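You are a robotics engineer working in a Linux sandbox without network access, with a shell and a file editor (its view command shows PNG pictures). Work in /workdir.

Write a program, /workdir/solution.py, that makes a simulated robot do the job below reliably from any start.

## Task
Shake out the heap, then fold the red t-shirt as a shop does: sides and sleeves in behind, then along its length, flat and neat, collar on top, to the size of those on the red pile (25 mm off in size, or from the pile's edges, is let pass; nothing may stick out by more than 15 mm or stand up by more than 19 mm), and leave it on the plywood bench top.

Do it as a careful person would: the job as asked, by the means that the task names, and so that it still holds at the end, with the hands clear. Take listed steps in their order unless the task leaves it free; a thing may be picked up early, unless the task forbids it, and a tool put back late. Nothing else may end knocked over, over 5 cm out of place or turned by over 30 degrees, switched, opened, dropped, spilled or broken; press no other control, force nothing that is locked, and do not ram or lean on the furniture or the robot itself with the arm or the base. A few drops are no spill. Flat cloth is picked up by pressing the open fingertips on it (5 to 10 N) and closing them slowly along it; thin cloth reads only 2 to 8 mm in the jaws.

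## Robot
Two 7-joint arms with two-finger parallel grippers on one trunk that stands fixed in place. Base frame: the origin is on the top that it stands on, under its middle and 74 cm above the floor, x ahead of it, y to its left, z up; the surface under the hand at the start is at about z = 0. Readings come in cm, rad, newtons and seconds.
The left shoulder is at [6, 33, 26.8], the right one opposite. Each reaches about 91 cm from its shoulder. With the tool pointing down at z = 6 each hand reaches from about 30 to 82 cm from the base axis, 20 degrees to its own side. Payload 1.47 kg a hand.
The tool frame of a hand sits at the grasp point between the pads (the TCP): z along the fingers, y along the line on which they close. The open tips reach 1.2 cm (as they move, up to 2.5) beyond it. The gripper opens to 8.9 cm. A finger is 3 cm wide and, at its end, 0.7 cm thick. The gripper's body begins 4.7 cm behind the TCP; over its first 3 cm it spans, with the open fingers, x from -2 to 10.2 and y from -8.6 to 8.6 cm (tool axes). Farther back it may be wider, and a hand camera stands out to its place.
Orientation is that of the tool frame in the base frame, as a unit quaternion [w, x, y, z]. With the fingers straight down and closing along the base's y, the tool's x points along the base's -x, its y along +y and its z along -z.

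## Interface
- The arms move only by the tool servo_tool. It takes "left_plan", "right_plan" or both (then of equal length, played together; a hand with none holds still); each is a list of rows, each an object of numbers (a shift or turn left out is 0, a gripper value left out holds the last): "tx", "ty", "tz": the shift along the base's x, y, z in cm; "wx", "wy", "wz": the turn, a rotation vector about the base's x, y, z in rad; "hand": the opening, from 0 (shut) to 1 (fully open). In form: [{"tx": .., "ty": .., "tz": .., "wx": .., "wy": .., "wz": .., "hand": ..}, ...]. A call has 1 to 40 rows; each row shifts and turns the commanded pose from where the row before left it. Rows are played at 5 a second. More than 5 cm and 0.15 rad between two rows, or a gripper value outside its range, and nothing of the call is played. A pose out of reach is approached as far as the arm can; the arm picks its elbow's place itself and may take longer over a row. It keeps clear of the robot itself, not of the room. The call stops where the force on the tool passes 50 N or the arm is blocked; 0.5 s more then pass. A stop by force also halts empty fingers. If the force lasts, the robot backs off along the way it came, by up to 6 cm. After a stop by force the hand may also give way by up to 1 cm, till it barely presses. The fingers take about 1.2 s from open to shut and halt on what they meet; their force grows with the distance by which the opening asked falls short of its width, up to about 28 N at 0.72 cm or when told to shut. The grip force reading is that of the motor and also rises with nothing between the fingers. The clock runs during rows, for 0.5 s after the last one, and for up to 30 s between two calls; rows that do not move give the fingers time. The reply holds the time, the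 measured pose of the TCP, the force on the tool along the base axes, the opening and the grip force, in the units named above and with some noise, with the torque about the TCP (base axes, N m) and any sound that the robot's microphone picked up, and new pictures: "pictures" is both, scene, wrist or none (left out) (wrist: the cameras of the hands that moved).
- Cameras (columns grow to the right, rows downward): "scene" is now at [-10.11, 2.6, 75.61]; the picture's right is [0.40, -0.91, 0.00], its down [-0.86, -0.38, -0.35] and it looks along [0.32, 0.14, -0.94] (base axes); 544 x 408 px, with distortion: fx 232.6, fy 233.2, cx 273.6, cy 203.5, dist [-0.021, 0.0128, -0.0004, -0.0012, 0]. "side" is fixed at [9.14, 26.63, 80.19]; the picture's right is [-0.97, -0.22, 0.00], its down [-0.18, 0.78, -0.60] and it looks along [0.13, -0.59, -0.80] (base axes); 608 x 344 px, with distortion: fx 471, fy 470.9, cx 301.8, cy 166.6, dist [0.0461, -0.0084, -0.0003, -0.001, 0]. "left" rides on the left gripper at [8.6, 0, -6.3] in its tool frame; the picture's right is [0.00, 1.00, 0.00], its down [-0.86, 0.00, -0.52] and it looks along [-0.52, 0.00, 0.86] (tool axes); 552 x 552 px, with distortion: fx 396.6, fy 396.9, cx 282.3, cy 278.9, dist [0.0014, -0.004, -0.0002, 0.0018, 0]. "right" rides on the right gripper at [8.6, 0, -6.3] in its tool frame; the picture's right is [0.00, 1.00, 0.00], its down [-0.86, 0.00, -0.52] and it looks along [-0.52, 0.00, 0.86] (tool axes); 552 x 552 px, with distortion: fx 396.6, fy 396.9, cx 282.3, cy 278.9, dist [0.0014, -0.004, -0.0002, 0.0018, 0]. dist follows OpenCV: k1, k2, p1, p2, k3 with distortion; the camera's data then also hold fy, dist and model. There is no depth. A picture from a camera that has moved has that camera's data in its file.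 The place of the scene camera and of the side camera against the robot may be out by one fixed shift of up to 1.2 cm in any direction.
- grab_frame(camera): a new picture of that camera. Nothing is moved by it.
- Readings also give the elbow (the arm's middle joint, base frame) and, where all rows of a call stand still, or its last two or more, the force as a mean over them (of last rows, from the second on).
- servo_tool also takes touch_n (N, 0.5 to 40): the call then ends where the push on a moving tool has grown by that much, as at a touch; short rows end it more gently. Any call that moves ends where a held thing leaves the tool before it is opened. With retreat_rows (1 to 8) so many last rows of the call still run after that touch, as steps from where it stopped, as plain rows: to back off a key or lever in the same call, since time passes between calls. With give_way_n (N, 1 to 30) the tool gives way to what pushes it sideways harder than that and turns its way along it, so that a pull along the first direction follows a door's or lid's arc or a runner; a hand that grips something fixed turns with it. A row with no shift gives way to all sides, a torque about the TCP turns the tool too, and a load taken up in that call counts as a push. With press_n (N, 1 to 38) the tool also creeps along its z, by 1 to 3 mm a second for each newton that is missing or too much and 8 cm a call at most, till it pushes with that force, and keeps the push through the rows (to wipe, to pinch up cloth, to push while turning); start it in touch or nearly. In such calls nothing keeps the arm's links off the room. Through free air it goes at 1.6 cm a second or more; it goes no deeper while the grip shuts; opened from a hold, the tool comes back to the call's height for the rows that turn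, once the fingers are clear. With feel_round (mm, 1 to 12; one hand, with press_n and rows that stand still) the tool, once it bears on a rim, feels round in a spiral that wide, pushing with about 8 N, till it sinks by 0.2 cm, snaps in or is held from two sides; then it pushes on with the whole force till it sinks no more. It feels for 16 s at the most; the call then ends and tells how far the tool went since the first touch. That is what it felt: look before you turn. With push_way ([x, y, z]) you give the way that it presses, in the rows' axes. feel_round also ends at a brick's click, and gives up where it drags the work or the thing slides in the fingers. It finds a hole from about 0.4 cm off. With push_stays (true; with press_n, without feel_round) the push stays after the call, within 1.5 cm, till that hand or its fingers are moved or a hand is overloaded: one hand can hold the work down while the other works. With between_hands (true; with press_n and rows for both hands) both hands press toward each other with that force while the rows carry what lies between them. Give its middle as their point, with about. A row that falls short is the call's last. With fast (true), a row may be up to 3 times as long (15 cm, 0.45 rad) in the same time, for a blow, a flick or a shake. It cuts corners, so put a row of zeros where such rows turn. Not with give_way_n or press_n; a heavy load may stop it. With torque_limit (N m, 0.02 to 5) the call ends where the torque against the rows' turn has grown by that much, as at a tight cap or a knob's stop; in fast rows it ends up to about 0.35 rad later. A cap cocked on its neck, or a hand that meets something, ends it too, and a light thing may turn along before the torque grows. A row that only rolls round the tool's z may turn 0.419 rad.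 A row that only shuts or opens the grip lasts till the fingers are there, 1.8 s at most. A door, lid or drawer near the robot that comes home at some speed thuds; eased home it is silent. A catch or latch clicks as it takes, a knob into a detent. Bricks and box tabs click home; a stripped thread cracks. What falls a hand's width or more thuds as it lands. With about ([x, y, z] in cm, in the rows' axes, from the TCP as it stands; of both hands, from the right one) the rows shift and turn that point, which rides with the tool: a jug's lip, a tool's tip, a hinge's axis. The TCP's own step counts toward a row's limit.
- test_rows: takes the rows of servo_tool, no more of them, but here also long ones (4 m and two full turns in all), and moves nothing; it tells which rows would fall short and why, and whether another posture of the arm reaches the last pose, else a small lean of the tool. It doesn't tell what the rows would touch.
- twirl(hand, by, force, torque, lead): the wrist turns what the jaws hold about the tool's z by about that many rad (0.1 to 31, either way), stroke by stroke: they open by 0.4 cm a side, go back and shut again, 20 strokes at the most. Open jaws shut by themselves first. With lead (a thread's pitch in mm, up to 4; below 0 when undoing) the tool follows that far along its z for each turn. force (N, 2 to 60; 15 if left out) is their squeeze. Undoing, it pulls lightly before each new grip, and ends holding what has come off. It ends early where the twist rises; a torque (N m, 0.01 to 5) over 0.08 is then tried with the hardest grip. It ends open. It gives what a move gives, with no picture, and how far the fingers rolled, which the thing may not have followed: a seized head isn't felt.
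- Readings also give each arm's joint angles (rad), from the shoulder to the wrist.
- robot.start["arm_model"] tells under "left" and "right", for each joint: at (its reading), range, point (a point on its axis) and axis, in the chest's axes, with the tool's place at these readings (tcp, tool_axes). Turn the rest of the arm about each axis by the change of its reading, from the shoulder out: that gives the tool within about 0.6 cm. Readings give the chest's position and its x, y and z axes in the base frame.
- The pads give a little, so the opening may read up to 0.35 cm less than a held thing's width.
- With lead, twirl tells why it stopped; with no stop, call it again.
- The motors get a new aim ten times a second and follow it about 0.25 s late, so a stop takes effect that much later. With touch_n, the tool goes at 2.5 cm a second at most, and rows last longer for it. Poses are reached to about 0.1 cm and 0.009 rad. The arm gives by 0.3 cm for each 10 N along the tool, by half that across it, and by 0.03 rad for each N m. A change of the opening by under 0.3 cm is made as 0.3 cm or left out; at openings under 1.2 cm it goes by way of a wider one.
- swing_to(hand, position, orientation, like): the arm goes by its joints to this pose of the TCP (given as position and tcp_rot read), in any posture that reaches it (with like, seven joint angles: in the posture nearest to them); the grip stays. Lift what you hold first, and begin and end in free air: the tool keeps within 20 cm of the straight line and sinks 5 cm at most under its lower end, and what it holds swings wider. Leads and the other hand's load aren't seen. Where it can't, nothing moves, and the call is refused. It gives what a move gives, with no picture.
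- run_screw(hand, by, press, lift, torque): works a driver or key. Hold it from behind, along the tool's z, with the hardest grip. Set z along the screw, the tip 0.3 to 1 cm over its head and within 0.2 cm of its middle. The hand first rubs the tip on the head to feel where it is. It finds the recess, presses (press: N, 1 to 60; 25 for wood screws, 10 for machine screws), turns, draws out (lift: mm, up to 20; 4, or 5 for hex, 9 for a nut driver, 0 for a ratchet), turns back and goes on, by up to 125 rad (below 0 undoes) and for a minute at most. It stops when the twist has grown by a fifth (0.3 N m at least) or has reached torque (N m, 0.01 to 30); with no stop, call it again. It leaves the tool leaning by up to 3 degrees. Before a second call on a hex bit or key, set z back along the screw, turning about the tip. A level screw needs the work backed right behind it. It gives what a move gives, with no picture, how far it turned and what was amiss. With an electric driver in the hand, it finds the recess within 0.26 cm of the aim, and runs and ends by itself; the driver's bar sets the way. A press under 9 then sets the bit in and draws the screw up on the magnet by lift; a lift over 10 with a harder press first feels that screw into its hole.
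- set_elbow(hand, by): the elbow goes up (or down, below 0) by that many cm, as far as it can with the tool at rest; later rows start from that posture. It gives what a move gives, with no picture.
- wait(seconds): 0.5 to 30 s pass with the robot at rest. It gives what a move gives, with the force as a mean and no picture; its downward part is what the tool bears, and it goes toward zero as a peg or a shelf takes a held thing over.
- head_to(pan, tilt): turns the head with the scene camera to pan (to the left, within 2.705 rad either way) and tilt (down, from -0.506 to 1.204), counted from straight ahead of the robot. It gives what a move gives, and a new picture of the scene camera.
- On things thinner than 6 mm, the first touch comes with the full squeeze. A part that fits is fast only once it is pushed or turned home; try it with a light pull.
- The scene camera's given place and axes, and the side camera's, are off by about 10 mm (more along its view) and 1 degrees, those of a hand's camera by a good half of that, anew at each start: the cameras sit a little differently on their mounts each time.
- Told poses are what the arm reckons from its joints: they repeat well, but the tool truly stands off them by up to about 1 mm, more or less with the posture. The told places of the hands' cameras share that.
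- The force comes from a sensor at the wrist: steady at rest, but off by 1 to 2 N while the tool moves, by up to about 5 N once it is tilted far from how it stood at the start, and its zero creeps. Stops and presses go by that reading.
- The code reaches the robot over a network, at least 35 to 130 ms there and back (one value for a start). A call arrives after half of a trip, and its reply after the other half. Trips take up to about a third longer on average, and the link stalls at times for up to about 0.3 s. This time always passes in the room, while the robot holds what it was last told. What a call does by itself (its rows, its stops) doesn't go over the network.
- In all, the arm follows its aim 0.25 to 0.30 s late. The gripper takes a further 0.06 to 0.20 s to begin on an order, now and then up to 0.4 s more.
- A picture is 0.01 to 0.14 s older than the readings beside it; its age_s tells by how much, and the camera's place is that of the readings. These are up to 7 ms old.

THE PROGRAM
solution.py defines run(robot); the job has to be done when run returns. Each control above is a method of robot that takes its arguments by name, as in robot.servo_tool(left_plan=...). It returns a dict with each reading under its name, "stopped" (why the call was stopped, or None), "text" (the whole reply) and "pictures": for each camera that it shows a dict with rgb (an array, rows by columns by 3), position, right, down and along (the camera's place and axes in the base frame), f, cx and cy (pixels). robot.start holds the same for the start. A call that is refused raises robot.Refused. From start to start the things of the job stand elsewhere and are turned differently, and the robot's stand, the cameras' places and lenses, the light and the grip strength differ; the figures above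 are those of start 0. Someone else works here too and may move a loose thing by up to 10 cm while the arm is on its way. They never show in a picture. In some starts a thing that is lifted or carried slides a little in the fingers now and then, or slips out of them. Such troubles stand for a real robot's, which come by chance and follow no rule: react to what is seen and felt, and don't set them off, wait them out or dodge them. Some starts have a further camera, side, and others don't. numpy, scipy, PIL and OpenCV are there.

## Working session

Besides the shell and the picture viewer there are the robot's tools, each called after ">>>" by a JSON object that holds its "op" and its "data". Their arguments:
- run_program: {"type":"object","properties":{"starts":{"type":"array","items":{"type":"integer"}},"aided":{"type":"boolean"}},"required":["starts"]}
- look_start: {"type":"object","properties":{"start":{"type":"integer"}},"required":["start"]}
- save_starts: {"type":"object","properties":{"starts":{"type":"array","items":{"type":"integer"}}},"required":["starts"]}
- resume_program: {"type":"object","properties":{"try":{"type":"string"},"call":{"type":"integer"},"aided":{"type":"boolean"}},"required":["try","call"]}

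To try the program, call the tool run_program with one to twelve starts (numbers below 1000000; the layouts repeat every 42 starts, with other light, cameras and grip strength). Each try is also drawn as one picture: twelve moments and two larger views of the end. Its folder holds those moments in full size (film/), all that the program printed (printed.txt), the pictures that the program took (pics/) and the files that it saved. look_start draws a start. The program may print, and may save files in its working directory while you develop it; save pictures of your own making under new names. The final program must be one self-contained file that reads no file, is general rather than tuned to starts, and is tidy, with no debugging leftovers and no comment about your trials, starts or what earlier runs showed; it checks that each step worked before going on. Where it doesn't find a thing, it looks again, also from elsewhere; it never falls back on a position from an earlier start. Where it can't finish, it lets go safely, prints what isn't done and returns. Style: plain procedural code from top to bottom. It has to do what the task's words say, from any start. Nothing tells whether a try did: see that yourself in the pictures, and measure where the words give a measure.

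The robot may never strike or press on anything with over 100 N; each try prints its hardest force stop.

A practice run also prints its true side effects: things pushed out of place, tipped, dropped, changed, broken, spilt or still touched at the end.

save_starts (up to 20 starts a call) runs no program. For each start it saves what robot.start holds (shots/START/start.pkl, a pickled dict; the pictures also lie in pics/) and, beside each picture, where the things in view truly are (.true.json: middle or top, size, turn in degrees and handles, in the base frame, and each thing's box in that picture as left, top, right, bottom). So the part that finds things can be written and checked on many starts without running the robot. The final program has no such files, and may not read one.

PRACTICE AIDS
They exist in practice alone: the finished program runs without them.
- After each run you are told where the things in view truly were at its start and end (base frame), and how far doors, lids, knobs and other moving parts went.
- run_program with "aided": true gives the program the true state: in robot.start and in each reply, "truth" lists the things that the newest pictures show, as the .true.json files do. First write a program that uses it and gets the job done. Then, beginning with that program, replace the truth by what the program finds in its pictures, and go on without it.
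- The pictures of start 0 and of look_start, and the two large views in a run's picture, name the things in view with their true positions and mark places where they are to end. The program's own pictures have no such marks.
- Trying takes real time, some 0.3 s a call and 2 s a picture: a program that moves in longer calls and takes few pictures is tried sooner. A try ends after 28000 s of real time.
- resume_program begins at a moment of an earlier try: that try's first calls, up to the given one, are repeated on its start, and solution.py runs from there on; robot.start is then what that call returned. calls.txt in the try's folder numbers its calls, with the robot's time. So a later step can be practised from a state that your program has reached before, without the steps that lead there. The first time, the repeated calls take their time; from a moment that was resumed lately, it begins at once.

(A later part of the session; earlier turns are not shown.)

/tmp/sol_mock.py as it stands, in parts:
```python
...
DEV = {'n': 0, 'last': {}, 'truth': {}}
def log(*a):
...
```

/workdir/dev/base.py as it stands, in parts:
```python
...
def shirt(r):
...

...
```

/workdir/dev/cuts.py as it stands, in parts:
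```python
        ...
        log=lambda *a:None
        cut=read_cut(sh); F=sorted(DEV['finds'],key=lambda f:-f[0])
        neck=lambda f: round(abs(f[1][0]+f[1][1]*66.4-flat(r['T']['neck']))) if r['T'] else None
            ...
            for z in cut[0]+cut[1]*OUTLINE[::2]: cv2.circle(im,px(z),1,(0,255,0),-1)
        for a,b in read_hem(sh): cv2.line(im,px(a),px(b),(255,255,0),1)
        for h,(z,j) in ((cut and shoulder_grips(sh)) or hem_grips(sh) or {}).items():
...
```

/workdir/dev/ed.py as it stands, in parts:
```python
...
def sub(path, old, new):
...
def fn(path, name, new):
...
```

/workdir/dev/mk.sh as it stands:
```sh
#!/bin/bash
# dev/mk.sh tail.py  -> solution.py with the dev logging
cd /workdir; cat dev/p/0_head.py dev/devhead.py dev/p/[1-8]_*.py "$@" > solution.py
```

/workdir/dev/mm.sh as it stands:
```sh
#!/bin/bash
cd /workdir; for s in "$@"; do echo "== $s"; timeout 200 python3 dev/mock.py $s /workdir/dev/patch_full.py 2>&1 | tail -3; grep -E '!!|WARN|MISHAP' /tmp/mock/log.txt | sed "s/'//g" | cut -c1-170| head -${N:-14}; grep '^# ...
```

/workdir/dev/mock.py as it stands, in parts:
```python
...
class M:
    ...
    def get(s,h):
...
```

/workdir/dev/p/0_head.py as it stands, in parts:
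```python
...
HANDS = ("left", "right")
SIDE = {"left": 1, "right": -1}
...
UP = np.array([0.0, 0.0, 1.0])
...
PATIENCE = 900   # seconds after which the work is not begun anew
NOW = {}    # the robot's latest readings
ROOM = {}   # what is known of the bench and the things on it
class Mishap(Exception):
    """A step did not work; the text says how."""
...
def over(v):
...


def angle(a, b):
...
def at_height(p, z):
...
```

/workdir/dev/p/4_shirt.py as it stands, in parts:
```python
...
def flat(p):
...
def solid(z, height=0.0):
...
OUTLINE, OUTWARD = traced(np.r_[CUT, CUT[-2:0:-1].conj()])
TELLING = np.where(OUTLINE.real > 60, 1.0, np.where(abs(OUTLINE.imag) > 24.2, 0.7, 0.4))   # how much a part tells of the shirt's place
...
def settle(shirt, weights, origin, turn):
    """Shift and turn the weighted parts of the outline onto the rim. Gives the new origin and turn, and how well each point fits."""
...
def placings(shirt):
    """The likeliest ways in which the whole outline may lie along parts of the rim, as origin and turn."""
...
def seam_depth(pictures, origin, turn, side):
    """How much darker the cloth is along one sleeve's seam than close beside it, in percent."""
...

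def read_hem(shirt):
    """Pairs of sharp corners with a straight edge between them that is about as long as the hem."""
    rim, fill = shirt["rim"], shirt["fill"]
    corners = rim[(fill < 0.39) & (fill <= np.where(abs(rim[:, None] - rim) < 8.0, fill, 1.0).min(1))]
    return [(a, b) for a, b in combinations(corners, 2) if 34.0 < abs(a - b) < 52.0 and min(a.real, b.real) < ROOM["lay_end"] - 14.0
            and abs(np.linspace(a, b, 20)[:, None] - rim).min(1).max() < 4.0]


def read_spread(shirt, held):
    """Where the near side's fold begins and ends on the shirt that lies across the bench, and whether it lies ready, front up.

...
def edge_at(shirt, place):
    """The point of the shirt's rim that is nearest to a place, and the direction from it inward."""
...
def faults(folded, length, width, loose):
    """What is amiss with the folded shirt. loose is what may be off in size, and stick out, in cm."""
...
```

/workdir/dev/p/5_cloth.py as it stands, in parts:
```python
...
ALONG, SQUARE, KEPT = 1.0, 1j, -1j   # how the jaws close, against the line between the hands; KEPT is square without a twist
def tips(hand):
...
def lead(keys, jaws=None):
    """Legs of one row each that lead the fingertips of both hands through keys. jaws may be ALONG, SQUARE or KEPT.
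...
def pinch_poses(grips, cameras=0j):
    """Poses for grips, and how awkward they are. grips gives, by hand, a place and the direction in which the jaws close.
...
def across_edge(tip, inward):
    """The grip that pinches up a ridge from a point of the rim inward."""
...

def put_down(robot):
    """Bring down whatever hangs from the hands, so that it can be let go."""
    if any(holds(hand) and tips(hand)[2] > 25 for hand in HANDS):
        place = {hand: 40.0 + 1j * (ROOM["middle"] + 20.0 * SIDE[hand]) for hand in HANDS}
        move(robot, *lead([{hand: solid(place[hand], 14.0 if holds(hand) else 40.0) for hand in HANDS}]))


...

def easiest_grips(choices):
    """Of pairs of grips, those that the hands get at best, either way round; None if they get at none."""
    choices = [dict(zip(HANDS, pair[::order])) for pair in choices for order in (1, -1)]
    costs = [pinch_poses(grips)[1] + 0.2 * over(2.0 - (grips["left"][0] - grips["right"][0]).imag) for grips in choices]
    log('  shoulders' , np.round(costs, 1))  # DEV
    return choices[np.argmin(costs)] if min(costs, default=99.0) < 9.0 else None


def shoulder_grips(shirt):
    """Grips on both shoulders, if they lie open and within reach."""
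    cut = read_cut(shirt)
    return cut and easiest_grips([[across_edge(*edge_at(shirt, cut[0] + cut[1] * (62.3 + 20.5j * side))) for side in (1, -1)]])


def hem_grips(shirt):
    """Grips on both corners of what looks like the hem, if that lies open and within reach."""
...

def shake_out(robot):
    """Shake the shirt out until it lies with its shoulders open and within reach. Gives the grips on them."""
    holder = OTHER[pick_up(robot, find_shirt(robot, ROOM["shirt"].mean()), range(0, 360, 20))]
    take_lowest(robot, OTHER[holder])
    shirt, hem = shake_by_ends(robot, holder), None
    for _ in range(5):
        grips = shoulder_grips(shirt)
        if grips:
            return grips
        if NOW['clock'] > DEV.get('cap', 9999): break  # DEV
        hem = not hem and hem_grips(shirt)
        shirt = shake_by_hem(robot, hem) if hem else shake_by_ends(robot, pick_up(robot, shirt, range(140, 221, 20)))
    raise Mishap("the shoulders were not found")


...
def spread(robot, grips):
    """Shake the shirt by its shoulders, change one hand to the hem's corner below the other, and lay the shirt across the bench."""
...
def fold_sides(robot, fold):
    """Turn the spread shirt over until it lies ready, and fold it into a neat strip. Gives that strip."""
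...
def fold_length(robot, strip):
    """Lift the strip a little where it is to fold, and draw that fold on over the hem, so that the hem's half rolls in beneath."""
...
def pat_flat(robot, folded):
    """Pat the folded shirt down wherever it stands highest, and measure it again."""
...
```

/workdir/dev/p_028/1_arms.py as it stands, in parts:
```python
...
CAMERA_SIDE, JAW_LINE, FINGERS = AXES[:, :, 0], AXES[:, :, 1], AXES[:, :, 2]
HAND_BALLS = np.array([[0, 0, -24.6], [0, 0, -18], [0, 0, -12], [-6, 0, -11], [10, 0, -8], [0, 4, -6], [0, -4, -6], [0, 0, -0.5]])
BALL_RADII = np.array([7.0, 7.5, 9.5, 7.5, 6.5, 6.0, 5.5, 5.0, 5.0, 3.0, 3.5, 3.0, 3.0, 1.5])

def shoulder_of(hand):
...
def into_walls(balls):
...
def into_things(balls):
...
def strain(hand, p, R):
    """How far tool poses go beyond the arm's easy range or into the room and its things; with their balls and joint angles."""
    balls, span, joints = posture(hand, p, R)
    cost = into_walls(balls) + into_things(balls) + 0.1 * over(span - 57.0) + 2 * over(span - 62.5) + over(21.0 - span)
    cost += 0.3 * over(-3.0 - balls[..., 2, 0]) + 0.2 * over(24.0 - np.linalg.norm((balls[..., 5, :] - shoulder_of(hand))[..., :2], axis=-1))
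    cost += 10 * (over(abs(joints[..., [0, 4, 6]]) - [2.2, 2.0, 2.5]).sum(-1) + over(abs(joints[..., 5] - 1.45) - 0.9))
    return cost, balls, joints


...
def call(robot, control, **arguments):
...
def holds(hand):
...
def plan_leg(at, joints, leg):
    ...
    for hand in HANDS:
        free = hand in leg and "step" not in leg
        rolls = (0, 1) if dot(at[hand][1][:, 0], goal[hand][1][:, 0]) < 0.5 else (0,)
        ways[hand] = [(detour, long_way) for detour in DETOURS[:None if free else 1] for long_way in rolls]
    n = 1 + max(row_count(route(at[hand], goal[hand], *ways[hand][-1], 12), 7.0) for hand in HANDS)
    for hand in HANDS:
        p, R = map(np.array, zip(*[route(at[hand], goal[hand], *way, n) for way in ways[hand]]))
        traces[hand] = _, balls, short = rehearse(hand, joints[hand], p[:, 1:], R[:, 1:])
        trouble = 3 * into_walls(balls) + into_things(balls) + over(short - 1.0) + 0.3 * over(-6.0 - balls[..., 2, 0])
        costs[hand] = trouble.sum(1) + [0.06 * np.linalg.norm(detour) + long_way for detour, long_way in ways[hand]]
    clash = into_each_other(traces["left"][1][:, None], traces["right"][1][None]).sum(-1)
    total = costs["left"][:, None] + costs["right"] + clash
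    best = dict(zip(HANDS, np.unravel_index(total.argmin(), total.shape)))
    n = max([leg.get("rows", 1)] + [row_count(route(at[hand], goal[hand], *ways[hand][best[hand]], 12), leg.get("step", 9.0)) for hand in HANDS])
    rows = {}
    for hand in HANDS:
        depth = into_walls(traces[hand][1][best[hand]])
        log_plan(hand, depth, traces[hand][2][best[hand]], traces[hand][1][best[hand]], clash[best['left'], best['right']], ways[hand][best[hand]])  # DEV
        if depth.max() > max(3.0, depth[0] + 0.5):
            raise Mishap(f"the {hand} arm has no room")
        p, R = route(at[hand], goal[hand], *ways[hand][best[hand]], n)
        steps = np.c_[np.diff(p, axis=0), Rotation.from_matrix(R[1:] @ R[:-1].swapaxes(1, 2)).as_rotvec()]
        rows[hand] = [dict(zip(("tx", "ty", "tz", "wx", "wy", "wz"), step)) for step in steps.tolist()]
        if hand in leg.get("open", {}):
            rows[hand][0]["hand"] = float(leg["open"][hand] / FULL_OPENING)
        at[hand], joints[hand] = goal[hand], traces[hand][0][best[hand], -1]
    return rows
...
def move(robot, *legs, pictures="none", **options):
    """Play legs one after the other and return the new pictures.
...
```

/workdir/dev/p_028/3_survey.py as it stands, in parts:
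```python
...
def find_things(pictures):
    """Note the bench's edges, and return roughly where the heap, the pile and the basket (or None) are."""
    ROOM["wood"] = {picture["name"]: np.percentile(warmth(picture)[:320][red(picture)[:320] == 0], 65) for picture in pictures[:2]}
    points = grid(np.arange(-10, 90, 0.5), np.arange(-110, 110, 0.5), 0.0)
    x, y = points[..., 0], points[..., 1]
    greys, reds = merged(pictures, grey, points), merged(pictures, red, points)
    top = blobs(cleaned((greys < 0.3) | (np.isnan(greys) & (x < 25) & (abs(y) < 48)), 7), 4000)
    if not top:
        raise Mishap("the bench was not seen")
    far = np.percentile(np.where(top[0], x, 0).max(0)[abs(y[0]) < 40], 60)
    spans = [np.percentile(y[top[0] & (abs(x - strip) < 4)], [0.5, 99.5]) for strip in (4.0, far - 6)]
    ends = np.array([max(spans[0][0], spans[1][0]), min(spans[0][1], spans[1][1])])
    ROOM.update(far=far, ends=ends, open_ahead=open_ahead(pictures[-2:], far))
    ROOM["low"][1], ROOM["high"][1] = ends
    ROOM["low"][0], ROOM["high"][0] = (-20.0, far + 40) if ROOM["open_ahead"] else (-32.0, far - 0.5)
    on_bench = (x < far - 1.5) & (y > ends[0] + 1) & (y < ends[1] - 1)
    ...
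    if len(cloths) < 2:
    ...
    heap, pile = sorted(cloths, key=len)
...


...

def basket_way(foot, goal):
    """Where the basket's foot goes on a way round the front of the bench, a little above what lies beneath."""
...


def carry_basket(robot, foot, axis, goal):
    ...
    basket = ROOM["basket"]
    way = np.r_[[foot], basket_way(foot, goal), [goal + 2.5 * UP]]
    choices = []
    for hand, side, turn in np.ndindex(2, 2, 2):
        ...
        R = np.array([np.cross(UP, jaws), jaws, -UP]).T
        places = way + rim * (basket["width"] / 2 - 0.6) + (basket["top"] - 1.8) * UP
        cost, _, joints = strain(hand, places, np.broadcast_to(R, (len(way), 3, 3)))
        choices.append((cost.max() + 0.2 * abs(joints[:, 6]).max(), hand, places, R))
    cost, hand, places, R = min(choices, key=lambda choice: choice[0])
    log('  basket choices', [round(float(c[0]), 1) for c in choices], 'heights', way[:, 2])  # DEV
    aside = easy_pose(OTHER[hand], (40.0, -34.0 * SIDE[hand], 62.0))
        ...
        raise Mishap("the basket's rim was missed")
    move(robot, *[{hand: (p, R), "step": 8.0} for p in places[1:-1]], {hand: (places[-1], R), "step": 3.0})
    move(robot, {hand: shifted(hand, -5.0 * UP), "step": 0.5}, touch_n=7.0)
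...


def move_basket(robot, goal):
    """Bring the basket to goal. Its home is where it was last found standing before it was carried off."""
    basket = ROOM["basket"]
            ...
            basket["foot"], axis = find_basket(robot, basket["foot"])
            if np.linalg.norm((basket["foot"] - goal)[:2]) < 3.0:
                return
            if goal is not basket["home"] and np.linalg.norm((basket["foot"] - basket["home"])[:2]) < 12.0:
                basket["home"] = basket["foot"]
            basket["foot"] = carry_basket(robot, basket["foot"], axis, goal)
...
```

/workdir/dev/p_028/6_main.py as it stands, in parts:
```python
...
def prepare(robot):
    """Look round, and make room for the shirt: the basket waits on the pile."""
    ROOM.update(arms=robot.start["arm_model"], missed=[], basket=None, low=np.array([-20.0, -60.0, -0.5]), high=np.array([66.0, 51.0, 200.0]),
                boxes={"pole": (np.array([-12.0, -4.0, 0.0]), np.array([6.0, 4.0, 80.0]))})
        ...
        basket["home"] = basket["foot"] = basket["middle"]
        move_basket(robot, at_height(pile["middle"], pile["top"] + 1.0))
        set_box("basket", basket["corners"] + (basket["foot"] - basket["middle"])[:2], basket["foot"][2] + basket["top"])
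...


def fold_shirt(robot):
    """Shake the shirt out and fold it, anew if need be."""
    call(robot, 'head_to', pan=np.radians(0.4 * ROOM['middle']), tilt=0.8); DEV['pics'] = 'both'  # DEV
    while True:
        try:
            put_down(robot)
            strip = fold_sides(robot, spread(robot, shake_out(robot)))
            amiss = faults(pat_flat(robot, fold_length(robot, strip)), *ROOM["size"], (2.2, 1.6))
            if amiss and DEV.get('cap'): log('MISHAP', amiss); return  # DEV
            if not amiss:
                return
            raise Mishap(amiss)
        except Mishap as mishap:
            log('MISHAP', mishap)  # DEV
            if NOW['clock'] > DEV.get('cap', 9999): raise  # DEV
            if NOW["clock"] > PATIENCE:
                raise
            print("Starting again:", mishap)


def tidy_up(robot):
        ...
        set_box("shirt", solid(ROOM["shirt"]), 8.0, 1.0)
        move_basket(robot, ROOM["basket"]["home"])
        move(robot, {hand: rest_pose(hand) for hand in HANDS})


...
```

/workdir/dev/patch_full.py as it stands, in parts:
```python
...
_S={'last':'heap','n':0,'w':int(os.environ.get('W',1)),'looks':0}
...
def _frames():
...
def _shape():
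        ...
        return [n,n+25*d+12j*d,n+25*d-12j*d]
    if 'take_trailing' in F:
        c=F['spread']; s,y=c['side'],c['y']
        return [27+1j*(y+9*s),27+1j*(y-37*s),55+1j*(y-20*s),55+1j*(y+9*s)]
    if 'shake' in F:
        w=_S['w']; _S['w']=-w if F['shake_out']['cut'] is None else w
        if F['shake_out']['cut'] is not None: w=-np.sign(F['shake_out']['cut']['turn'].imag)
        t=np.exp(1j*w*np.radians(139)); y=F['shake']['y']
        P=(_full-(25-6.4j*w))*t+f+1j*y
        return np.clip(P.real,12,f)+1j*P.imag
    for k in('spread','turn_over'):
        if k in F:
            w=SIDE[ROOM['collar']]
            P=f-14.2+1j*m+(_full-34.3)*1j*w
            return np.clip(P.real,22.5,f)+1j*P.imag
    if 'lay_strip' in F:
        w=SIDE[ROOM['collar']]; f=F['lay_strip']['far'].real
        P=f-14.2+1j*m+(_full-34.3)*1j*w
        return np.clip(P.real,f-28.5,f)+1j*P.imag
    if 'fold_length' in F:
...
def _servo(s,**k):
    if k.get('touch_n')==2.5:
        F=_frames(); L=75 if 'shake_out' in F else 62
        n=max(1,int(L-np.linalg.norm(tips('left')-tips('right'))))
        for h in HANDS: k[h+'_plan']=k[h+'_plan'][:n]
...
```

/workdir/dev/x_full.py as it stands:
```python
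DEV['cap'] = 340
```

View /workdir/dev/t.png

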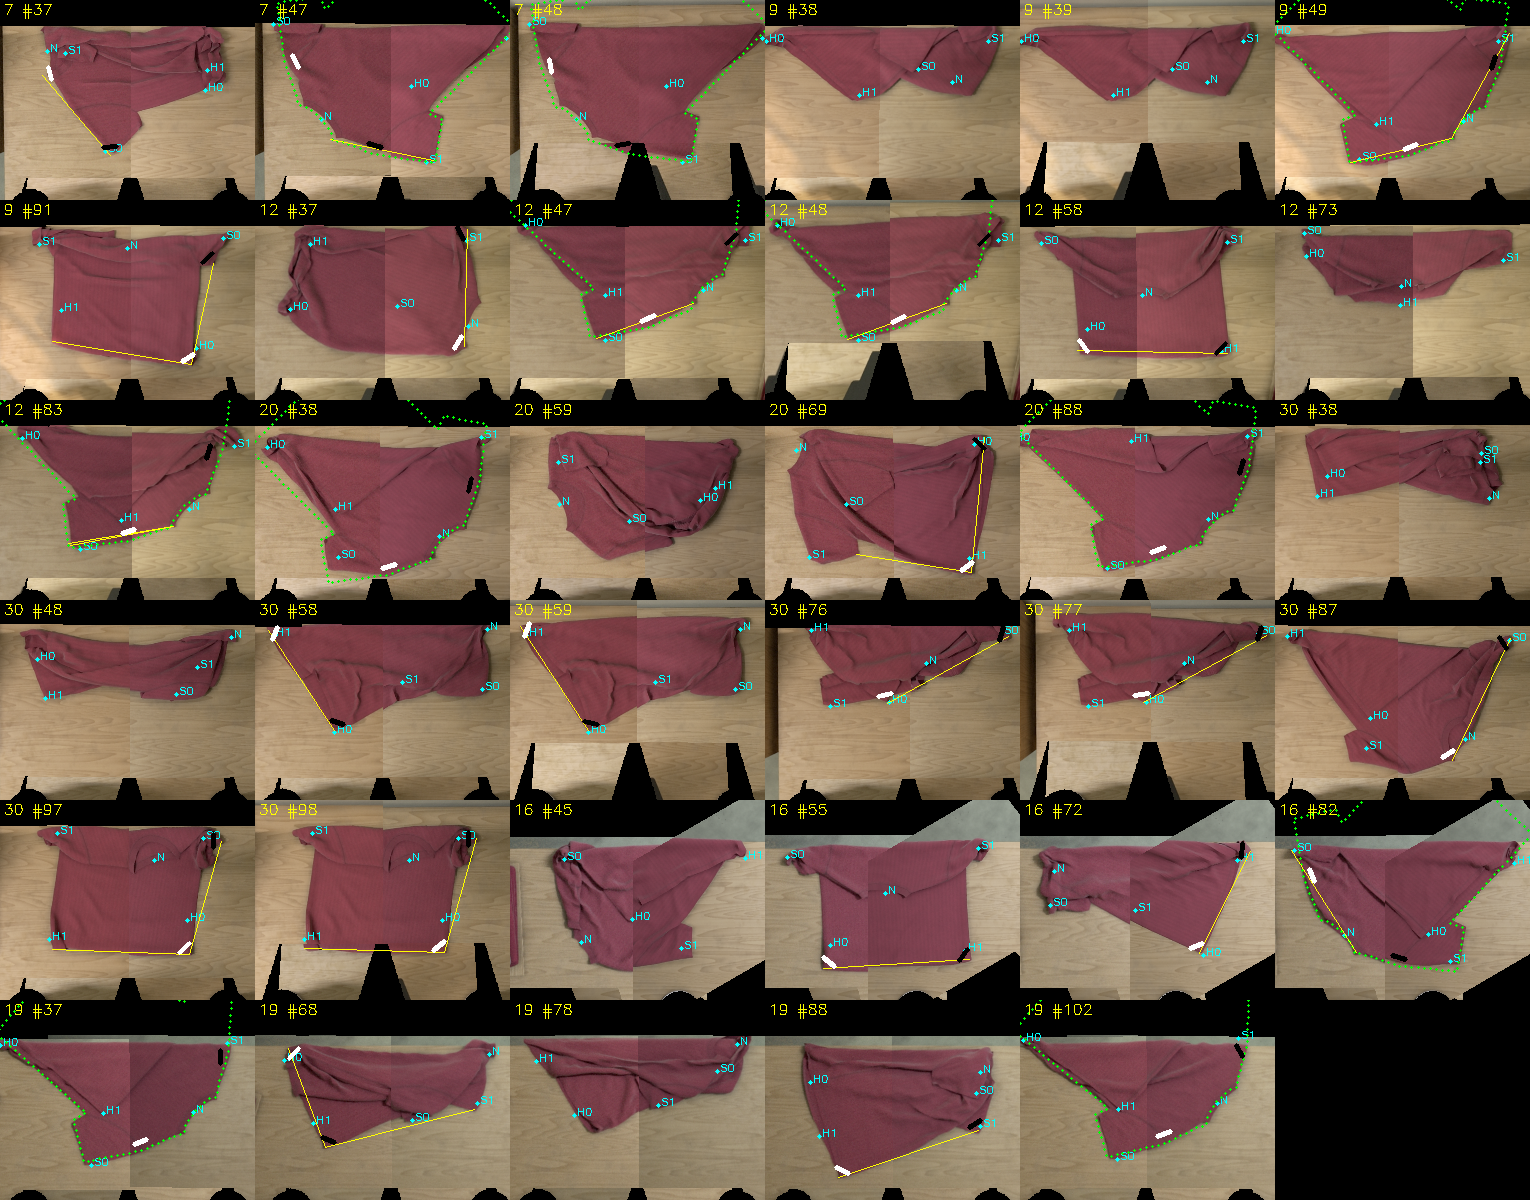

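```bash
cd /workdir; cat > /tmp/e2.py <<'EOF'
exec(open('dev/ed.py').read())
M='dev/p/6_main.py'
fn(R,'read_cut','''def read_shoulders(shirt):
    """The tips of both shoulders, if they and the collar lie open."""
    finds = []
    for start in placings(shirt):
        origin, turn, whole = settle(shirt, TELLING, *start)
        origin, turn, fits = settle(shirt, 1.0 * (OUTLINE.real > 55), origin, turn)
        worse = min(fits[(side * OUTLINE.imag > 0) & (OUTLINE.real > 61)].mean() for side in (1, -1))
        seam = max(seam_depth(shirt["pictures"], origin, turn, side) for side in (1, -1))
        finds.append(((whole @ TELLING + 3 * min(seam, 6.0) + 30 * worse) * (worse > 0.6), origin + turn * (62.3 + np.array([20.5j, -20.5j]))))
        DEV.setdefault('finds', []).append((finds[-1][0], (origin, turn), worse, seam))  # DEV
    log('  cuts', [(round(f[0]), round(float(f[2]), 2), round(float(f[3]), 1)) for f in sorted(DEV['finds'][-6:], key=lambda f: -f[0])[:3]])  # DEV
    score, shoulders = max(finds, key=lambda find: find[0])
    return shoulders if score > 90 else None
''')
fn(R,'read_hem','''def read_hem(shirt):
    """The two sharp corners whose straight edge is most like the hem, if there are any."""
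    rim, fill = shirt["rim"], shirt["fill"]
    finds = []
    for a, b in combinations(rim[(fill < 0.39) & (fill <= np.where(abs(rim[:, None] - rim) < 8.0, fill, 1.0).min(1))], 2):
        crooked = abs(np.linspace(a, b, 20)[:, None] - rim).min(1).max()
        if 34.0 < abs(a - b) < 52.0 and crooked < 4.0 and min(a.real, b.real) < ROOM["lay_end"] - 14.0:
            finds.append((abs(abs(a - b) - 45.0) + 4 * crooked, (a, b)))
    return min(finds, key=lambda find: find[0], default=(0, None))[1]
''')
s=open(C).read()
a=s.index('def easiest_grips('); b=s.index('def shake_out(')
s=s[:a]+'''def grips_on(shirt, places):
    """Grips for both hands on the rim at two places; None if there are no places or the hands cannot get at them."""
    if places is None:
        return None
    choices = [{hand: across_edge(*edge_at(shirt, place)) for hand, place in zip(HANDS, places[::order])} for order in (1, -1)]
    costs = [pinch_poses(grips)[1] + 0.2 * over(2.0 - (grips["left"][0] - grips["right"][0]).imag) for grips in choices]
    log('  shoulders' , np.round(costs, 1), np.round(places))  # DEV
    return choices[np.argmin(costs)] if min(costs) < 9.0 else None


'''+s[b:]
s=s.replace('shoulder_grips(shirt)','grips_on(shirt, read_shoulders(shirt))').replace('not hem and hem_grips(shirt)','None if hem else grips_on(shirt, read_hem(shirt))')
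open(C,'w').write(s)

# safety
sub(A,'[0, 4, -6], [0, -4, -6]','[0, 5.3, -6], [0, -5.3, -6]')
sub(A,'3.5, 3.0, 3.0, 1.5]','3.5, 3.3, 3.3, 1.5]')
sub(A,'cost = into_walls(balls) + into_things(balls)','cost = 4 * into_walls(balls) + into_things(balls)')
sub(A,'max(3.0, depth[0] + 0.5)','max(1.0, depth[0] + 0.5)')
sub(A,'trouble = 3 * into_walls','trouble = 6 * into_walls')
sub(S,'(-20.0, far + 40)','(-19.0, far + 40)')
sub(M,'low=np.array([-20.0','low=np.array([-19.0')

# basket
fn(S,'basket_way','''def basket_way(pivot, foot, goal):
    """Where the basket's foot goes on an arc round pivot, as near to goal as the arm reaches, a little above what lies beneath."""
    half = np.ptp(ROOM["basket"]["corners"], axis=0) / 2
    ends = flat([foot, goal]) - pivot
    count = int(abs(ends[1] - ends[0]) / 5.0) + 2
    arc = pivot + np.minimum(np.linspace(*abs(ends), count), 69.5) * np.exp(1j * np.linspace(*np.angle(ends), count))
    way = solid(arc, 2.5)
    way[1:-1, 0] = np.clip(way[1:-1, 0], min(foot[0], goal[0]), max(ROOM["far"] - half[0] - 4.0, foot[0], goal[0]))
    steps = np.r_[0, np.cumsum(abs(np.diff(flat(way))))]
    for name in ("pile", "shirt"):
        low, high = ROOM["boxes"][name]
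        above = ((way[:, :2] + half > low[:2]) & (way[:, :2] - half < high[:2])).all(1)
        for step in steps[above]:
            way[:, 2] = np.maximum(way[:, 2], high[2] + 2.0 - 0.7 * over(abs(steps - step) - 7.0))
    return np.r_[[foot], way, [at_height(way[-1], goal[2] + 2.5)]]
''')
sub(S,'''    way = np.r_[[foot], basket_way(foot, goal), [goal + 2.5 * UP]]
''','')
sub(S,'''        places = way + rim * (basket["width"] / 2 - 0.6) + (basket["top"] - 1.8) * UP
        cost, _, joints = strain(hand, places, np.broadcast_to(R, (len(way), 3, 3)))
        choices.append((cost.max() + 0.2 * abs(joints[:, 6]).max(), hand, places, R))
''','''        grip = rim * (basket["width"] / 2 - 0.6) + (basket["top"] - 1.8) * UP
        way = basket_way(flat(shoulder_of(hand) - grip), foot, goal)
        cost, _, joints = strain(hand, way + grip, np.broadcast_to(R, (len(way), 3, 3)))
        choices.append((cost.max() + 0.2 * abs(joints[:, 6]).max() + 2 * abs(flat(way[-1] - goal)), hand, way + grip, R))
''')
sub(S,"""'heights', way[:, 2])""","""hand, 'way', np.round(places[::2]).tolist(), 'short', abs(flat(places[-1] - places[0] + foot - goal)).round(1))""")
sub(S,'''    move(robot, *[{hand: (p, R), "step": 8.0} for p in places[1:-1]], {hand: (places[-1], R), "step": 3.0})''','''    basket["lifted"] = True
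    move(robot, *[{hand: (p, R), "step": step} for p, step in zip(places[1:], [4.0] + [8.0] * (len(places) - 3) + [3.0])])''')
sub(S,'''def move_basket(robot, goal):
    """Bring the basket to goal. Its home is where it was last found standing before it was carried off."""''','''def move_basket(robot, goal, near_enough):
    """Bring the basket to goal. Its home is where it was last found standing before it was first lifted."""''')
sub(S,'''goal)[:2]) < 3.0:
                return
            if goal is not basket["home"] and np.linalg.norm((basket["foot"] - basket["home"])[:2]) < 12.0:
''','''goal)[:2]) < near_enough:
                return
            if "lifted" not in basket:
''')
sub(M,'pile["top"] + 1.0))','pile["top"] + 1.0), 6.5)')
sub(M,'ROOM["basket"]["home"])','ROOM["basket"]["home"], 3.0)')
fn(M,'fold_shirt','''def fold_shirt(robot):
    """Shake the shirt out and fold it, anew if need be."""
    call(robot, 'head_to', pan=np.radians(0.4 * ROOM['middle']), tilt=0.8); DEV['pics'] = 'both'  # DEV
    for tries_left in range(7, -1, -1):
        try:
            put_down(robot)
            strip = fold_sides(robot, spread(robot, shake_out(robot)))
            amiss = faults(pat_flat(robot, fold_length(robot, strip)), *ROOM["size"], (2.2, 1.6))
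            if amiss and DEV.get('cap'): log('MISHAP', amiss); return  # DEV
            if not amiss:
                return
            raise Mishap(amiss)
        except Mishap as mishap:
            log('MISHAP', mishap)  # DEV
            if NOW['clock'] > DEV.get('cap', 9999): raise  # DEV
            if NOW["clock"] > PATIENCE or not tries_left:
                raise
            print("Starting again:", mishap)
''')
fn(C,'put_down','''def put_down(robot):
    """Bring down whatever hangs from the hands, so that it can be let go; empty hands in the air go to rest."""
    if any(holds(hand) and tips(hand)[2] > 25 for hand in HANDS):
        place = {hand: 40.0 + 1j * (ROOM["middle"] + 20.0 * SIDE[hand]) for hand in HANDS}
        move(robot, *lead([{hand: solid(place[hand], 14.0 if holds(hand) else 40.0) for hand in HANDS}]))
''')
sub(C,'so that it can be let go; empty hands in the air go to rest.','so that it can be let go.')
EOF
python3 /tmp/e2.py; cat dev/mock.py | head -90; cat dev/patch_survey.py
```

```text
"""joint-level mock: python3 dev/mock.py START [patch.py]  (catches exceptions, reports near hits)"""
import pickle, os, copy, sys, json, glob
src=open(os.environ.get('SOL','/workdir/solution.py')).read(); os.makedirs('/tmp/mock',exist_ok=True); os.chdir('/tmp/mock')
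if os.path.exists('log.txt'): os.remove('log.txt')
exec(src)
PULL=float(os.environ.get('PULL',0.0))
def _rodr(axis, a):
    x, y, z = axis
    K = np.array([[0, -z, y], [z, 0, -x], [-y, x, 0]])
    return np.eye(3) + np.sin(a) * K + (1 - np.cos(a)) * K @ K
def _fk(m, q):
    R, t = np.eye(3), np.array([0, 0, 26.8]); pts, axes = [], []
    for k in range(7):
        p, a = np.array(m['point'][k]), np.array(m['axis'][k]); a = a / np.linalg.norm(a)
        pts.append(R @ p + t); axes.append(R @ a)
        Q = _rodr(a, q[k] - m['at'][k]); t = t + R @ (p - Q @ p); R = R @ Q
    return R @ np.array(m['tcp']) + t, R @ np.array(m['tool_axes']).T, np.array(pts), np.array(axes)
def _ik(m,q,p,R,n=4,pull=0):
    lim=np.array(m['range'])
    for it in range(n):
        pp,RR,pts,axes=_fk(m,q)
        e=np.r_[p-pp,30*Rotation.from_matrix(R@RR.T).as_rotvec()]
        J=np.r_[np.cross(axes,pp-pts).T,30*axes.T]
        dq=J.T@np.linalg.solve(J@J.T+1*np.eye(6),e)
        if pull and it==0:
            nv=np.linalg.svd(J)[2][-1]; dq=dq-pull*nv*(nv@((q-lim.mean(1))/(lim[:,1]-lim[:,0])**2*37))
        q=np.clip(q+dq*min(1,0.3/(np.abs(dq).max()+1e-9)),lim[:,0]+.02,lim[:,1]-.02)
    pp,RR,pts,axes=_fk(m,q)
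    return q,np.linalg.norm(np.r_[p-pp,30*Rotation.from_matrix(R@RR.T).as_rotvec()]),pts
class M:
    class Refused(Exception): pass
    def __init__(s,i):
        s.start=pickle.load(open(f'/workdir/shots/{i}/start.pkl','rb'))
        th={}
        for f in glob.glob(f'/workdir/shots/{i}/pics/*.true.json'):
            for t in json.load(open(f))['things']: th[t['name']]=t
        b=th['plywood bench top']['top']; s.bench=b
        if not any(k.startswith('folded') for k in th):
            th['folded']={'name':'folded','centre':[20,b[1]-40,3.7] if b[0]>25 else [36,b[1]+34,3.7],'yaw':90,'size':[28.6,37.2,2]}
        s.start['truth']=list(th.values()); s.th=th
        s.r=copy.deepcopy(s.start); s.m=s.start['arm_model']; s.B=b[0]<25
    def out(s): return s.r
    def put(s,h,p,R,q=None):
        x,y,z,w=Rotation.from_matrix(R).as_quat()
        s.r[h+'_position']=np.round(p,2).tolist(); s.r[h+'_tcp_rot']=[w,x,y,z]
        q,e,pts=_ik(s.m[h],np.array(s.r[h+'_joint angles'] if q is None else q),np.array(p),R,4,PULL)
        s.r[h+'_joint angles']=q.tolist(); s.r[h+'_elbow']=pts[3].tolist()
        return e,pts
    def get(s,h):
        w,x,y,z=s.r[h+'_tcp_rot']; return np.array(s.r[h+'_position']),Rotation.from_quat([x,y,z,w]).as_matrix()
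    def swing_to(s,hand,position,orientation,like=None):
        w,x,y,z=orientation; s.put(hand,position,Rotation.from_quat([x,y,z,w]).as_matrix(),like); s.r['clock']+=3.5; return s.out()
    def set_elbow(s,hand,by):
        p,R=s.get(hand); m=s.m[hand]; q=np.array(s.r[hand+'_joint angles']); z0=_fk(m,q)[2][3][2]
        for it in range(100):
            pp,RR,pts,axes=_fk(m,q); nv=np.linalg.svd(np.r_[np.cross(axes,pp-pts).T,30*axes.T])[2][-1]
            c=[_ik(m,q+d*nv,p,R) for d in (-.05,.05)]; b=max(c,key=lambda c:c[2][3][2])
            if b[2][3][2]<pts[3][2]+0.02 or pts[3][2]>z0+by: break
            q=b[0]
        s.put(hand,p,R,q); s.r['clock']+=1.5; return s.out()
    def head_to(s,**k): s.r['clock']+=1.3; return s.out()
    def wait(s,**k): return s.out()
    def grab_frame(s,camera): return s.out()
    def servo_tool(s,left_plan=None,right_plan=None,fast=False,**k):
        plans={h:pl for h,pl in (('left',left_plan),('right',right_plan)) if pl}
        n=len(left_plan or right_plan); assert 1<=n<=40
        assert not (fast and 'press_n' in k)
        bad={}
        def warn(key,v,i):
            if v>0 and v>bad.get(key,(0,0))[0]: bad[key]=(round(float(v),1),i)
        for i in range(n):
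            balls={}
            for h in HANDS:
                p,R=s.get(h)
                if h in plans:
                    row=plans[h][i]
                    d=np.array([row.get(a,0) for a in('tx','ty','tz')]);w=np.array([row.get(a,0) for a in('wx','wy','wz')])
                    assert np.linalg.norm(d)<=(15 if fast else 5) and np.linalg.norm(w)<=(.45 if fast else .15),(d,w)
                    s.put(h,p+d/2,Rotation.from_rotvec(w/2).as_matrix()@R)
                    p,R=p+d,Rotation.from_rotvec(w).as_matrix()@R
                    e,pts=s.put(h,p,R); warn(h+' short',e-1,i)
                    if 'hand' in row:
                        assert 0<=row['hand']<=1
                        s.r[h+'_grip_width']=max(row['hand']*8.88,0.4); s.r[h+'_grasp_force']=25 if row['hand']<0.04 else 0
                else: pts=_fk(s.m[h],np.array(s.r[h+'_joint angles']))[2]
                sh,el,wr=np.array([6,33*SIDE[h],26.8]),pts[3],pts[5]
                B=np.r_[[sh+t*(el-sh) for t in (.3,.65,1)],[el+t*(wr-el) for t in (.35,.7,1)],p+HAND_BALLS@R.T]
                balls[h]=B; rad=BALL_RADII[-len(B):]
                if s.B: warn(h+' backwall',-10.5-el[0],i); warn(h+' sidewall',(B[:,1]+rad+1).max()-(s.bench[1]+69),i)
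                else: warn(h+' farwall',(B[:,0]+rad).max()-(s.bench[0]+39),i); warn(h+' sidewall',(s.bench[1]-69)-(B[:,1]-rad-1).min(),i)
def _rect(t,top):
    c=np.array(t['centre'][:2]); a=np.radians(t['yaw']); u=np.array([np.cos(a),np.sin(a)]); v=np.array([-u[1],u[0]])
    P=np.array([c+i*t['size'][0]/2*u+j*t['size'][1]/2*v for i in(-1,1) for j in(-1,1)])
    return dict(rectangle(P),top=top)
_b=_rect(truth_of:=next(t for k,t in ROBOT.th.items() if k.startswith('washing')),8.5) if any(k.startswith('washing') for k in ROBOT.th) else _rect({'centre':[40,22,0],'yaw':5,'size':[30,23]},8.5)
_p=_rect(next(t for k,t in ROBOT.th.items() if k.startswith('folded')),4.7)
def find_things(pictures):
    b=ROBOT.bench; ROOM.update(far=b[0]+39,ends=np.array([b[1]-69,b[1]+69]),open_ahead=ROBOT.B)
    ROOM["low"][1], ROOM["high"][1] = ROOM['ends']; ROOM["high"][0] = ROOM['far'] + (40 if ROBOT.B else -0.5)
    c=np.array(ROBOT.th['red t-shirt']['centre'])
    return np.array([c+[-12,-12,0],c+[12,12,0]]),np.c_[_p['corners'],[0]*4],np.c_[_b['corners'],[0]*4]
def top_of(pictures,quality,near,heights):
    if quality is red: return _p
    if len(heights)>1: return _b
    d=_p['middle']-_b['middle']; return dict(_b,middle=_p['middle'],corners=_b['corners']+d[:2],top=13.2)
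```

```bash
cd /workdir; cat > /tmp/e3.py <<'EOF'
exec(open('dev/ed.py').read())
sub('dev/patch_survey.py','''ROOM["high"][0] = ROOM['far']''','''ROOM['low'][0] = -19 if ROBOT.B else -32; ROOM["high"][0] = ROOM['far']''')
s=open(P).read()
a=s.index("    if 'take_trailing' in F:"); b=s.index("    if 'lay_strip' in F:")
s=s[:a]+'''    if 'take_trailing' in F:
        c=F['spread']; s,y=c['side'],c['y']
        return [26+1j*(y+23*s),26+1j*(y-23*s),55+1j*(y-10*s),55+1j*(y+23*s)]
    if 'shake_by_ends' in F:
        y=F['shake_by_ends']['y']; w=_S['w']
        if os.environ.get('HEM')=='1': return np.array([f+37j,f-5+37j,f-10+24j,24+24j,24-23j,f-10-24j,f-5-37j,f-37j])+1j*y
        if os.environ.get('HEM')=='2': return np.array([f+35j*w,f-36+8j*w,f-18-14j*w,f-15-35j*w,f-35j*w])+1j*y
        t=np.exp(1j*w*np.radians(139))
        P=(_full-(25-6.4j*w))*t+f+1j*y
        return np.clip(P.real,12,f)+1j*P.imag
    if 'shake_by_hem' in F:
        P=24+68.7-_full+1j*F['shake_by_hem']['y']
        return np.clip(P.real,12,f)+1j*P.imag
    if 'lay_spread' in F:
        w=SIDE[ROOM['collar']]
        P=50+1j*m+(_full-34.3)*1j*w
        return np.clip(P.real,22.5,f)+1j*P.imag
'''+s[b:]
s=s.replace('''    if k.get('touch_n')==2.5:
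        F=_frames(); L=75 if 'shake_out' in F else 62
''','''    if k.get('touch_n') in (2.5,4.5):
        F=_frames(); L=(75 if 'shake_by_ends' in F else 47 if 'shake_by_hem' in F else 64 if 'lift_by_fold' in F else 60 if F['shake']['jaws']==SQUARE else 42)
''')
open(P,'w').write(s)
EOF
python3 /tmp/e3.py; export OPENBLAS_NUM_THREADS=1; dev/mk.sh dev/x_full.py; time (W=1 N=12 dev/mm.sh 1 19 6 23; HEM=1 N=12 dev/mm.sh 12 37)
```

```text
== 1
The t-shirt is folded.
#103 [   14 cpu 14.6] 237.2 3rows tidy_up   
== 19
The t-shirt is folded.
#78 [   14 cpu 14.1] 194.9 40rows pat_flat<fold_shirt  WARN {l pile/12: 1.3} 
#99 [   15 cpu 15.3] 231.8 2rows tidy_up   
== 6
Starting again: the right arm has no room
Not done: the t-shirt is not folded as asked; the right arm has no room
#42 [    6 cpu 6.2] 98.2 14rows pinch<spread<fold_shirt  WARN {r long: 1} 
  !! {right j7: (0.1, 5)} of 6
#48 [    7 cpu 7.4] 112.2 6rows carry<spread<fold_shirt  WARN {l pole/5: 3.0} 
#49 [    7 cpu 7.5] 114.2 7rows carry<spread<fold_shirt  WARN {l pole/5: 1.5} 
#57 [    9 cpu 9.0] 133.5 11rows carry<lay_spread<spread  WARN {r short: 4.3} 
#59 [    9 cpu 9.2] 138.8 16rows look_down<find_shirt<lay_spread  WARN {r short: 5.8} 
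#80 [   12 cpu 12.1] 191.7 14rows look_down<find_shirt<fold_length  WARN {l basket/12: 1.5} 
MISHAP the right arm has no room
#81 [   12 cpu 12.2] 193.7 7rows look_down<find_shirt<shake_out  WARN {r walls: 2.7} 
#91 [   15 cpu 15.7] 228.7 22rows draw_taut<shake_by_ends<shake_out  WARN {r short: 16.2} 
#97 [   16 cpu 16.7] 241.8 14rows look_down<find_shirt<shake_by_ends  WARN {r short: 5.5} 
#99 [   17 cpu 16.9] 248.7 14rows pinch<spread<fold_shirt  WARN {r long: 1} 
#149 [   23 cpu 23.8] 365.9 5rows tidy_up   
== 23
The t-shirt is folded.
  !! {right j7: (0.1, 13), right short: (3.9, 13)} of 14
#41 [    6 cpu 6.1] 97.9 14rows pinch<spread<fold_shirt  WARN {r long: 1, r short: 5.8} 
  !! {right short: (3.5, 0), right j7: (0.1, 5)} of 6
#42 [    6 cpu 6.1] 99.7 6rows pinch<spread<fold_shirt  WARN {r short: 5.1} 
  !! {right j7: (0.0, 0)} of 28
#45 [    7 cpu 7.0] 109.9 9rows carry<spread<fold_shirt  WARN {l pole/5: 1.4} 
#70 [   10 cpu 10.4] 173.6 14rows pinch<fold_length<fold_shirt  WARN {l clash: 2.1, r clash: 2.1} 
#73 [   10 cpu 10.8] 182.2 13rows look_down<find_shirt<fold_length  WARN {l basket/12: 1.2, r basket/12: 1.2} 
#79 [   11 cpu 11.4] 197.8 40rows pat_flat<fold_shirt  WARN {r pile/12: 1.8} 
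#99 [   12 cpu 12.3] 234.2 7rows tidy_up   
== 12
The t-shirt is folded.
#115 [   14 cpu 13.9] 261.1 2rows tidy_up   
== 37
Starting again: the right arm has no room
Starting again: the right arm has no room
Not done: the t-shirt is not folded as asked; the shoulders were not found
MISHAP the right arm has no room
#78 [   11 cpu 11.7] 190.9 14rows look_down<find_shirt<shake_out  WARN {r walls: 2.0} 
#89 [   15 cpu 14.9] 227.6 21rows draw_taut<shake_by_ends<shake_out  WARN {r short: 3.1} 
MISHAP the right arm has no room
#128 [   21 cpu 21.2] 324.5 14rows look_down<find_shirt<shake_out  WARN {r walls: 1.5} 
MISHAP the shoulders were not found
#152 [   25 cpu 25.0] 390.1 10rows carry_basket<move_basket<tidy_up  WARN {r shirt/12: 1.1} 
#156 [   25 cpu 25.1] 396.3 5rows tidy_up   
real	1m45.658s
user	1m44.677s
sys	0m0.898s
```

```bash
cd /workdir; export OPENBLAS_NUM_THREADS=1; W=1 N=0 dev/mm.sh 6; sed -n '/^#41 /,/^#60 /p;/^#78 /,/^#82 /p' /tmp/mock/log.txt | grep -v "^    l\|yawed\|T \[" | sed -E 's/ F \[[^]]*\]//; s/\[ *[0-9]+ cpu [0-9.]+\] //' | cut -c1-150; grep work /tmp/mock/log.txt
```

```text
== 6
Starting again: the right arm has no room
Not done: the t-shirt is not folded as asked; the right arm has no room
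#149 [   18 cpu 18.1] 365.9 5rows tidy_up   
#41 94.8 12rows look_down<find_shirt<shake_by_ends   
    r [28.05, -51.32, 59.17] w 3.5/0 q [-0.3, -0.5, -0.3, 1.5, 0.1, 1.9, -0.6] el [-4, -31, 55] off 7 tilt 20
  cuts [(153, 0.97, 8.0), (97, 0.74, 8.0), (95, 0.73, 8.0)]
  shoulders [10.7  7.2] [12.-32.j 38. +0.j]
#42 98.2 14rows pinch<spread<fold_shirt  WARN {'r long': 1} 
    r [15.51, -31.85, 3.34] w 4.5/0 q [-1.5, -0.9, 1.8, 2.7, 0.8, 1.5, 2.4] el [9, -8, 43] off 27 tilt 52
#43 99.7 set_elbow pinch<spread<fold_shirt   
    r [15.51, -31.85, 3.34] w 4.5/0 q [-2.2, -0.1, 2.3, 2.8, 0.1, 1.2, 3.0] el [14, -29, 55] off 4 tilt 52
  !! {'right j7': (0.1, 5)} of 6
#44 101.5 6rows pinch<spread<fold_shirt   
    r [15.51, -31.85, 3.34] w 0.4/25 q [-2.1, -0.2, 2.2, 2.8, 0.2, 1.2, 3.0] el [14, -29, 55] off 4 tilt 52
#45 107.3 26rows carry<shake<spread   
    r [39.48, -37.82, 73.85] w 0.4/25 q [-1.5, 0.5, 2.6, 0.8, -1.0, 2.1, 0.3] el [9, -43, 55] off 12 tilt 39
#46 108.8 set_elbow draw_taut<shake<spread   
    r [39.48, -37.82, 73.85] w 0.4/25 q [-2.8, 0.3, 2.8, 0.9, -0.1, 1.8, -0.0] el [3, -36, 56] off 3 tilt 39
#47 110.4 14rows draw_taut<shake<spread   
    r [39.48, -40.32, 73.85] w 0.4/25 q [-2.8, 0.3, 2.7, 0.9, -0.1, 1.8, -0.1] el [4, -36, 56] off 4 tilt 39
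  length 42.0 [0.0, 0.0]
#48 112.2 6rows carry<spread<fold_shirt  WARN {'l pole/5': 3.0} 
    r [25.17, -40.32, 67.27] w 0.4/25 q [-2.8, 0.5, 2.9, 1.0, -0.2, 2.2, -0.1] el [-3, -37, 55] off 9 tilt 20
#49 114.2 7rows carry<spread<fold_shirt  WARN {'l pole/5': 1.5} 
    r [56.0, -39.31, 34.38] w 0.4/25 q [-2.8, -0.1, 2.7, 1.6, 0.0, 1.5, -0.2] el [14, -33, 55] off 1 tilt 0
#50 116.8 10rows look_at<take_trailing<spread   
#51 119.2 9rows pinch<take_trailing<spread   
#52 121.0 6rows pinch<take_trailing<spread   
#53 125.4 19rows carry<shake<spread   
    r [40.02, -60.0, 67.0] w 0.4/25 q [-2.9, 0.3, 2.9, 1.5, -1.2, 1.7, 1.2] el [3, -35, 56] off 2 tilt 65
#54 126.9 set_elbow draw_taut<shake<spread   
#55 128.7 14rows draw_taut<shake<spread   
    r [40.02, -63.0, 67.0] w 0.4/25 q [-2.9, 0.3, 2.8, 1.5, -1.2, 1.6, 1.2] el [3, -35, 56] off 3 tilt 65
  length 59.0 [0.0, 0.0]
#56 130.7 7rows carry<lay_spread<spread   
    r [22.03, -63.16, 59.34] w 0.4/25 q [-3.0, 0.4, 2.5, 1.2, -0.5, 2.1, 0.8] el [-1, -37, 55] off 8 tilt 13
#57 133.5 11rows carry<lay_spread<spread  WARN {'r short': 4.3} 
    r [56.47, -62.43, 4.09] w 0.4/25 q [-3.0, -0.8, 2.4, 1.7, 0.7, 0.9, 0.6] el [30, -34, 45] off 11 tilt 0
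#58 135.0 set_elbow look_down<find_shirt<lay_spread   
#59 138.8 16rows look_down<find_shirt<lay_spread  WARN {'r short': 5.8} 
    r [28.09, -50.22, 59.13] w 3.5/0 q [-2.6, 0.8, 2.7, 1.5, -0.4, 2.0, -0.1] el [-7, -44, 51] off 21 tilt 20
  spread (49.9-1.4j) -89.8 fits 0.93 off 0.3 area 2080 hem [26.3 -1.5j 37.3 -3.5j  2.1-12.6j] length 60.7 rib 0.0 None
#60 142.3 swing_to swing<pinch<lift_by_fold   
#78 185.1 6rows pinch<fold_length<fold_shirt   
    r [52.51, -31.31, 3.35] w 0.4/25 q [-0.1, 0.4, 0.1, 2.0, -0.1, 0.9, 0.1] el [23, -34, 51] off 1 tilt 13
#79 188.3 13rows carry<fold_length<fold_shirt   
    r [53.0, 0.78, 4.56] w 0.4/25 q [0.2, 0.7, 0.3, 1.8, 0.4, 0.8, 0.7] el [27, -27, 47] off 4 tilt 26
#80 191.7 14rows look_down<find_shirt<fold_length  WARN {'l basket/12': 1.5} 
    r [33.14, -33.37, 59.14] w 3.5/0 q [-0.0, -0.6, -0.0, 1.6, 0.0, 1.8, -0.0] el [-6, -33, 54] off 0 tilt 20
  measured {'middle': (40.5-16.8j), 'along': -1j, 'length': 37.0, 'width': 28.0, 'beyond': 0.0, 'collar': 0.79, 'rib': 4.0, 'creases': 5.0} taper 0.0 
MISHAP the right arm has no room
#81 193.7 7rows look_down<find_shirt<shake_out  WARN {'r walls': 2.7} 
    r [33.07, -32.74, 59.14] w 3.5/0 q [-0.0, -0.6, 0.0, 1.6, 0.0, 1.8, 0.0] el [-6, -33, 54] off 0 tilt 20
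#82 196.7 12rows pinch<pick_up<shake_out   
  work {'free': [-75.0, 2.7], 'size': [38.9, 29.0], 'middle': -35.7, 'lay_end': 56.5, 'last': [1.5, 1.7]}
```

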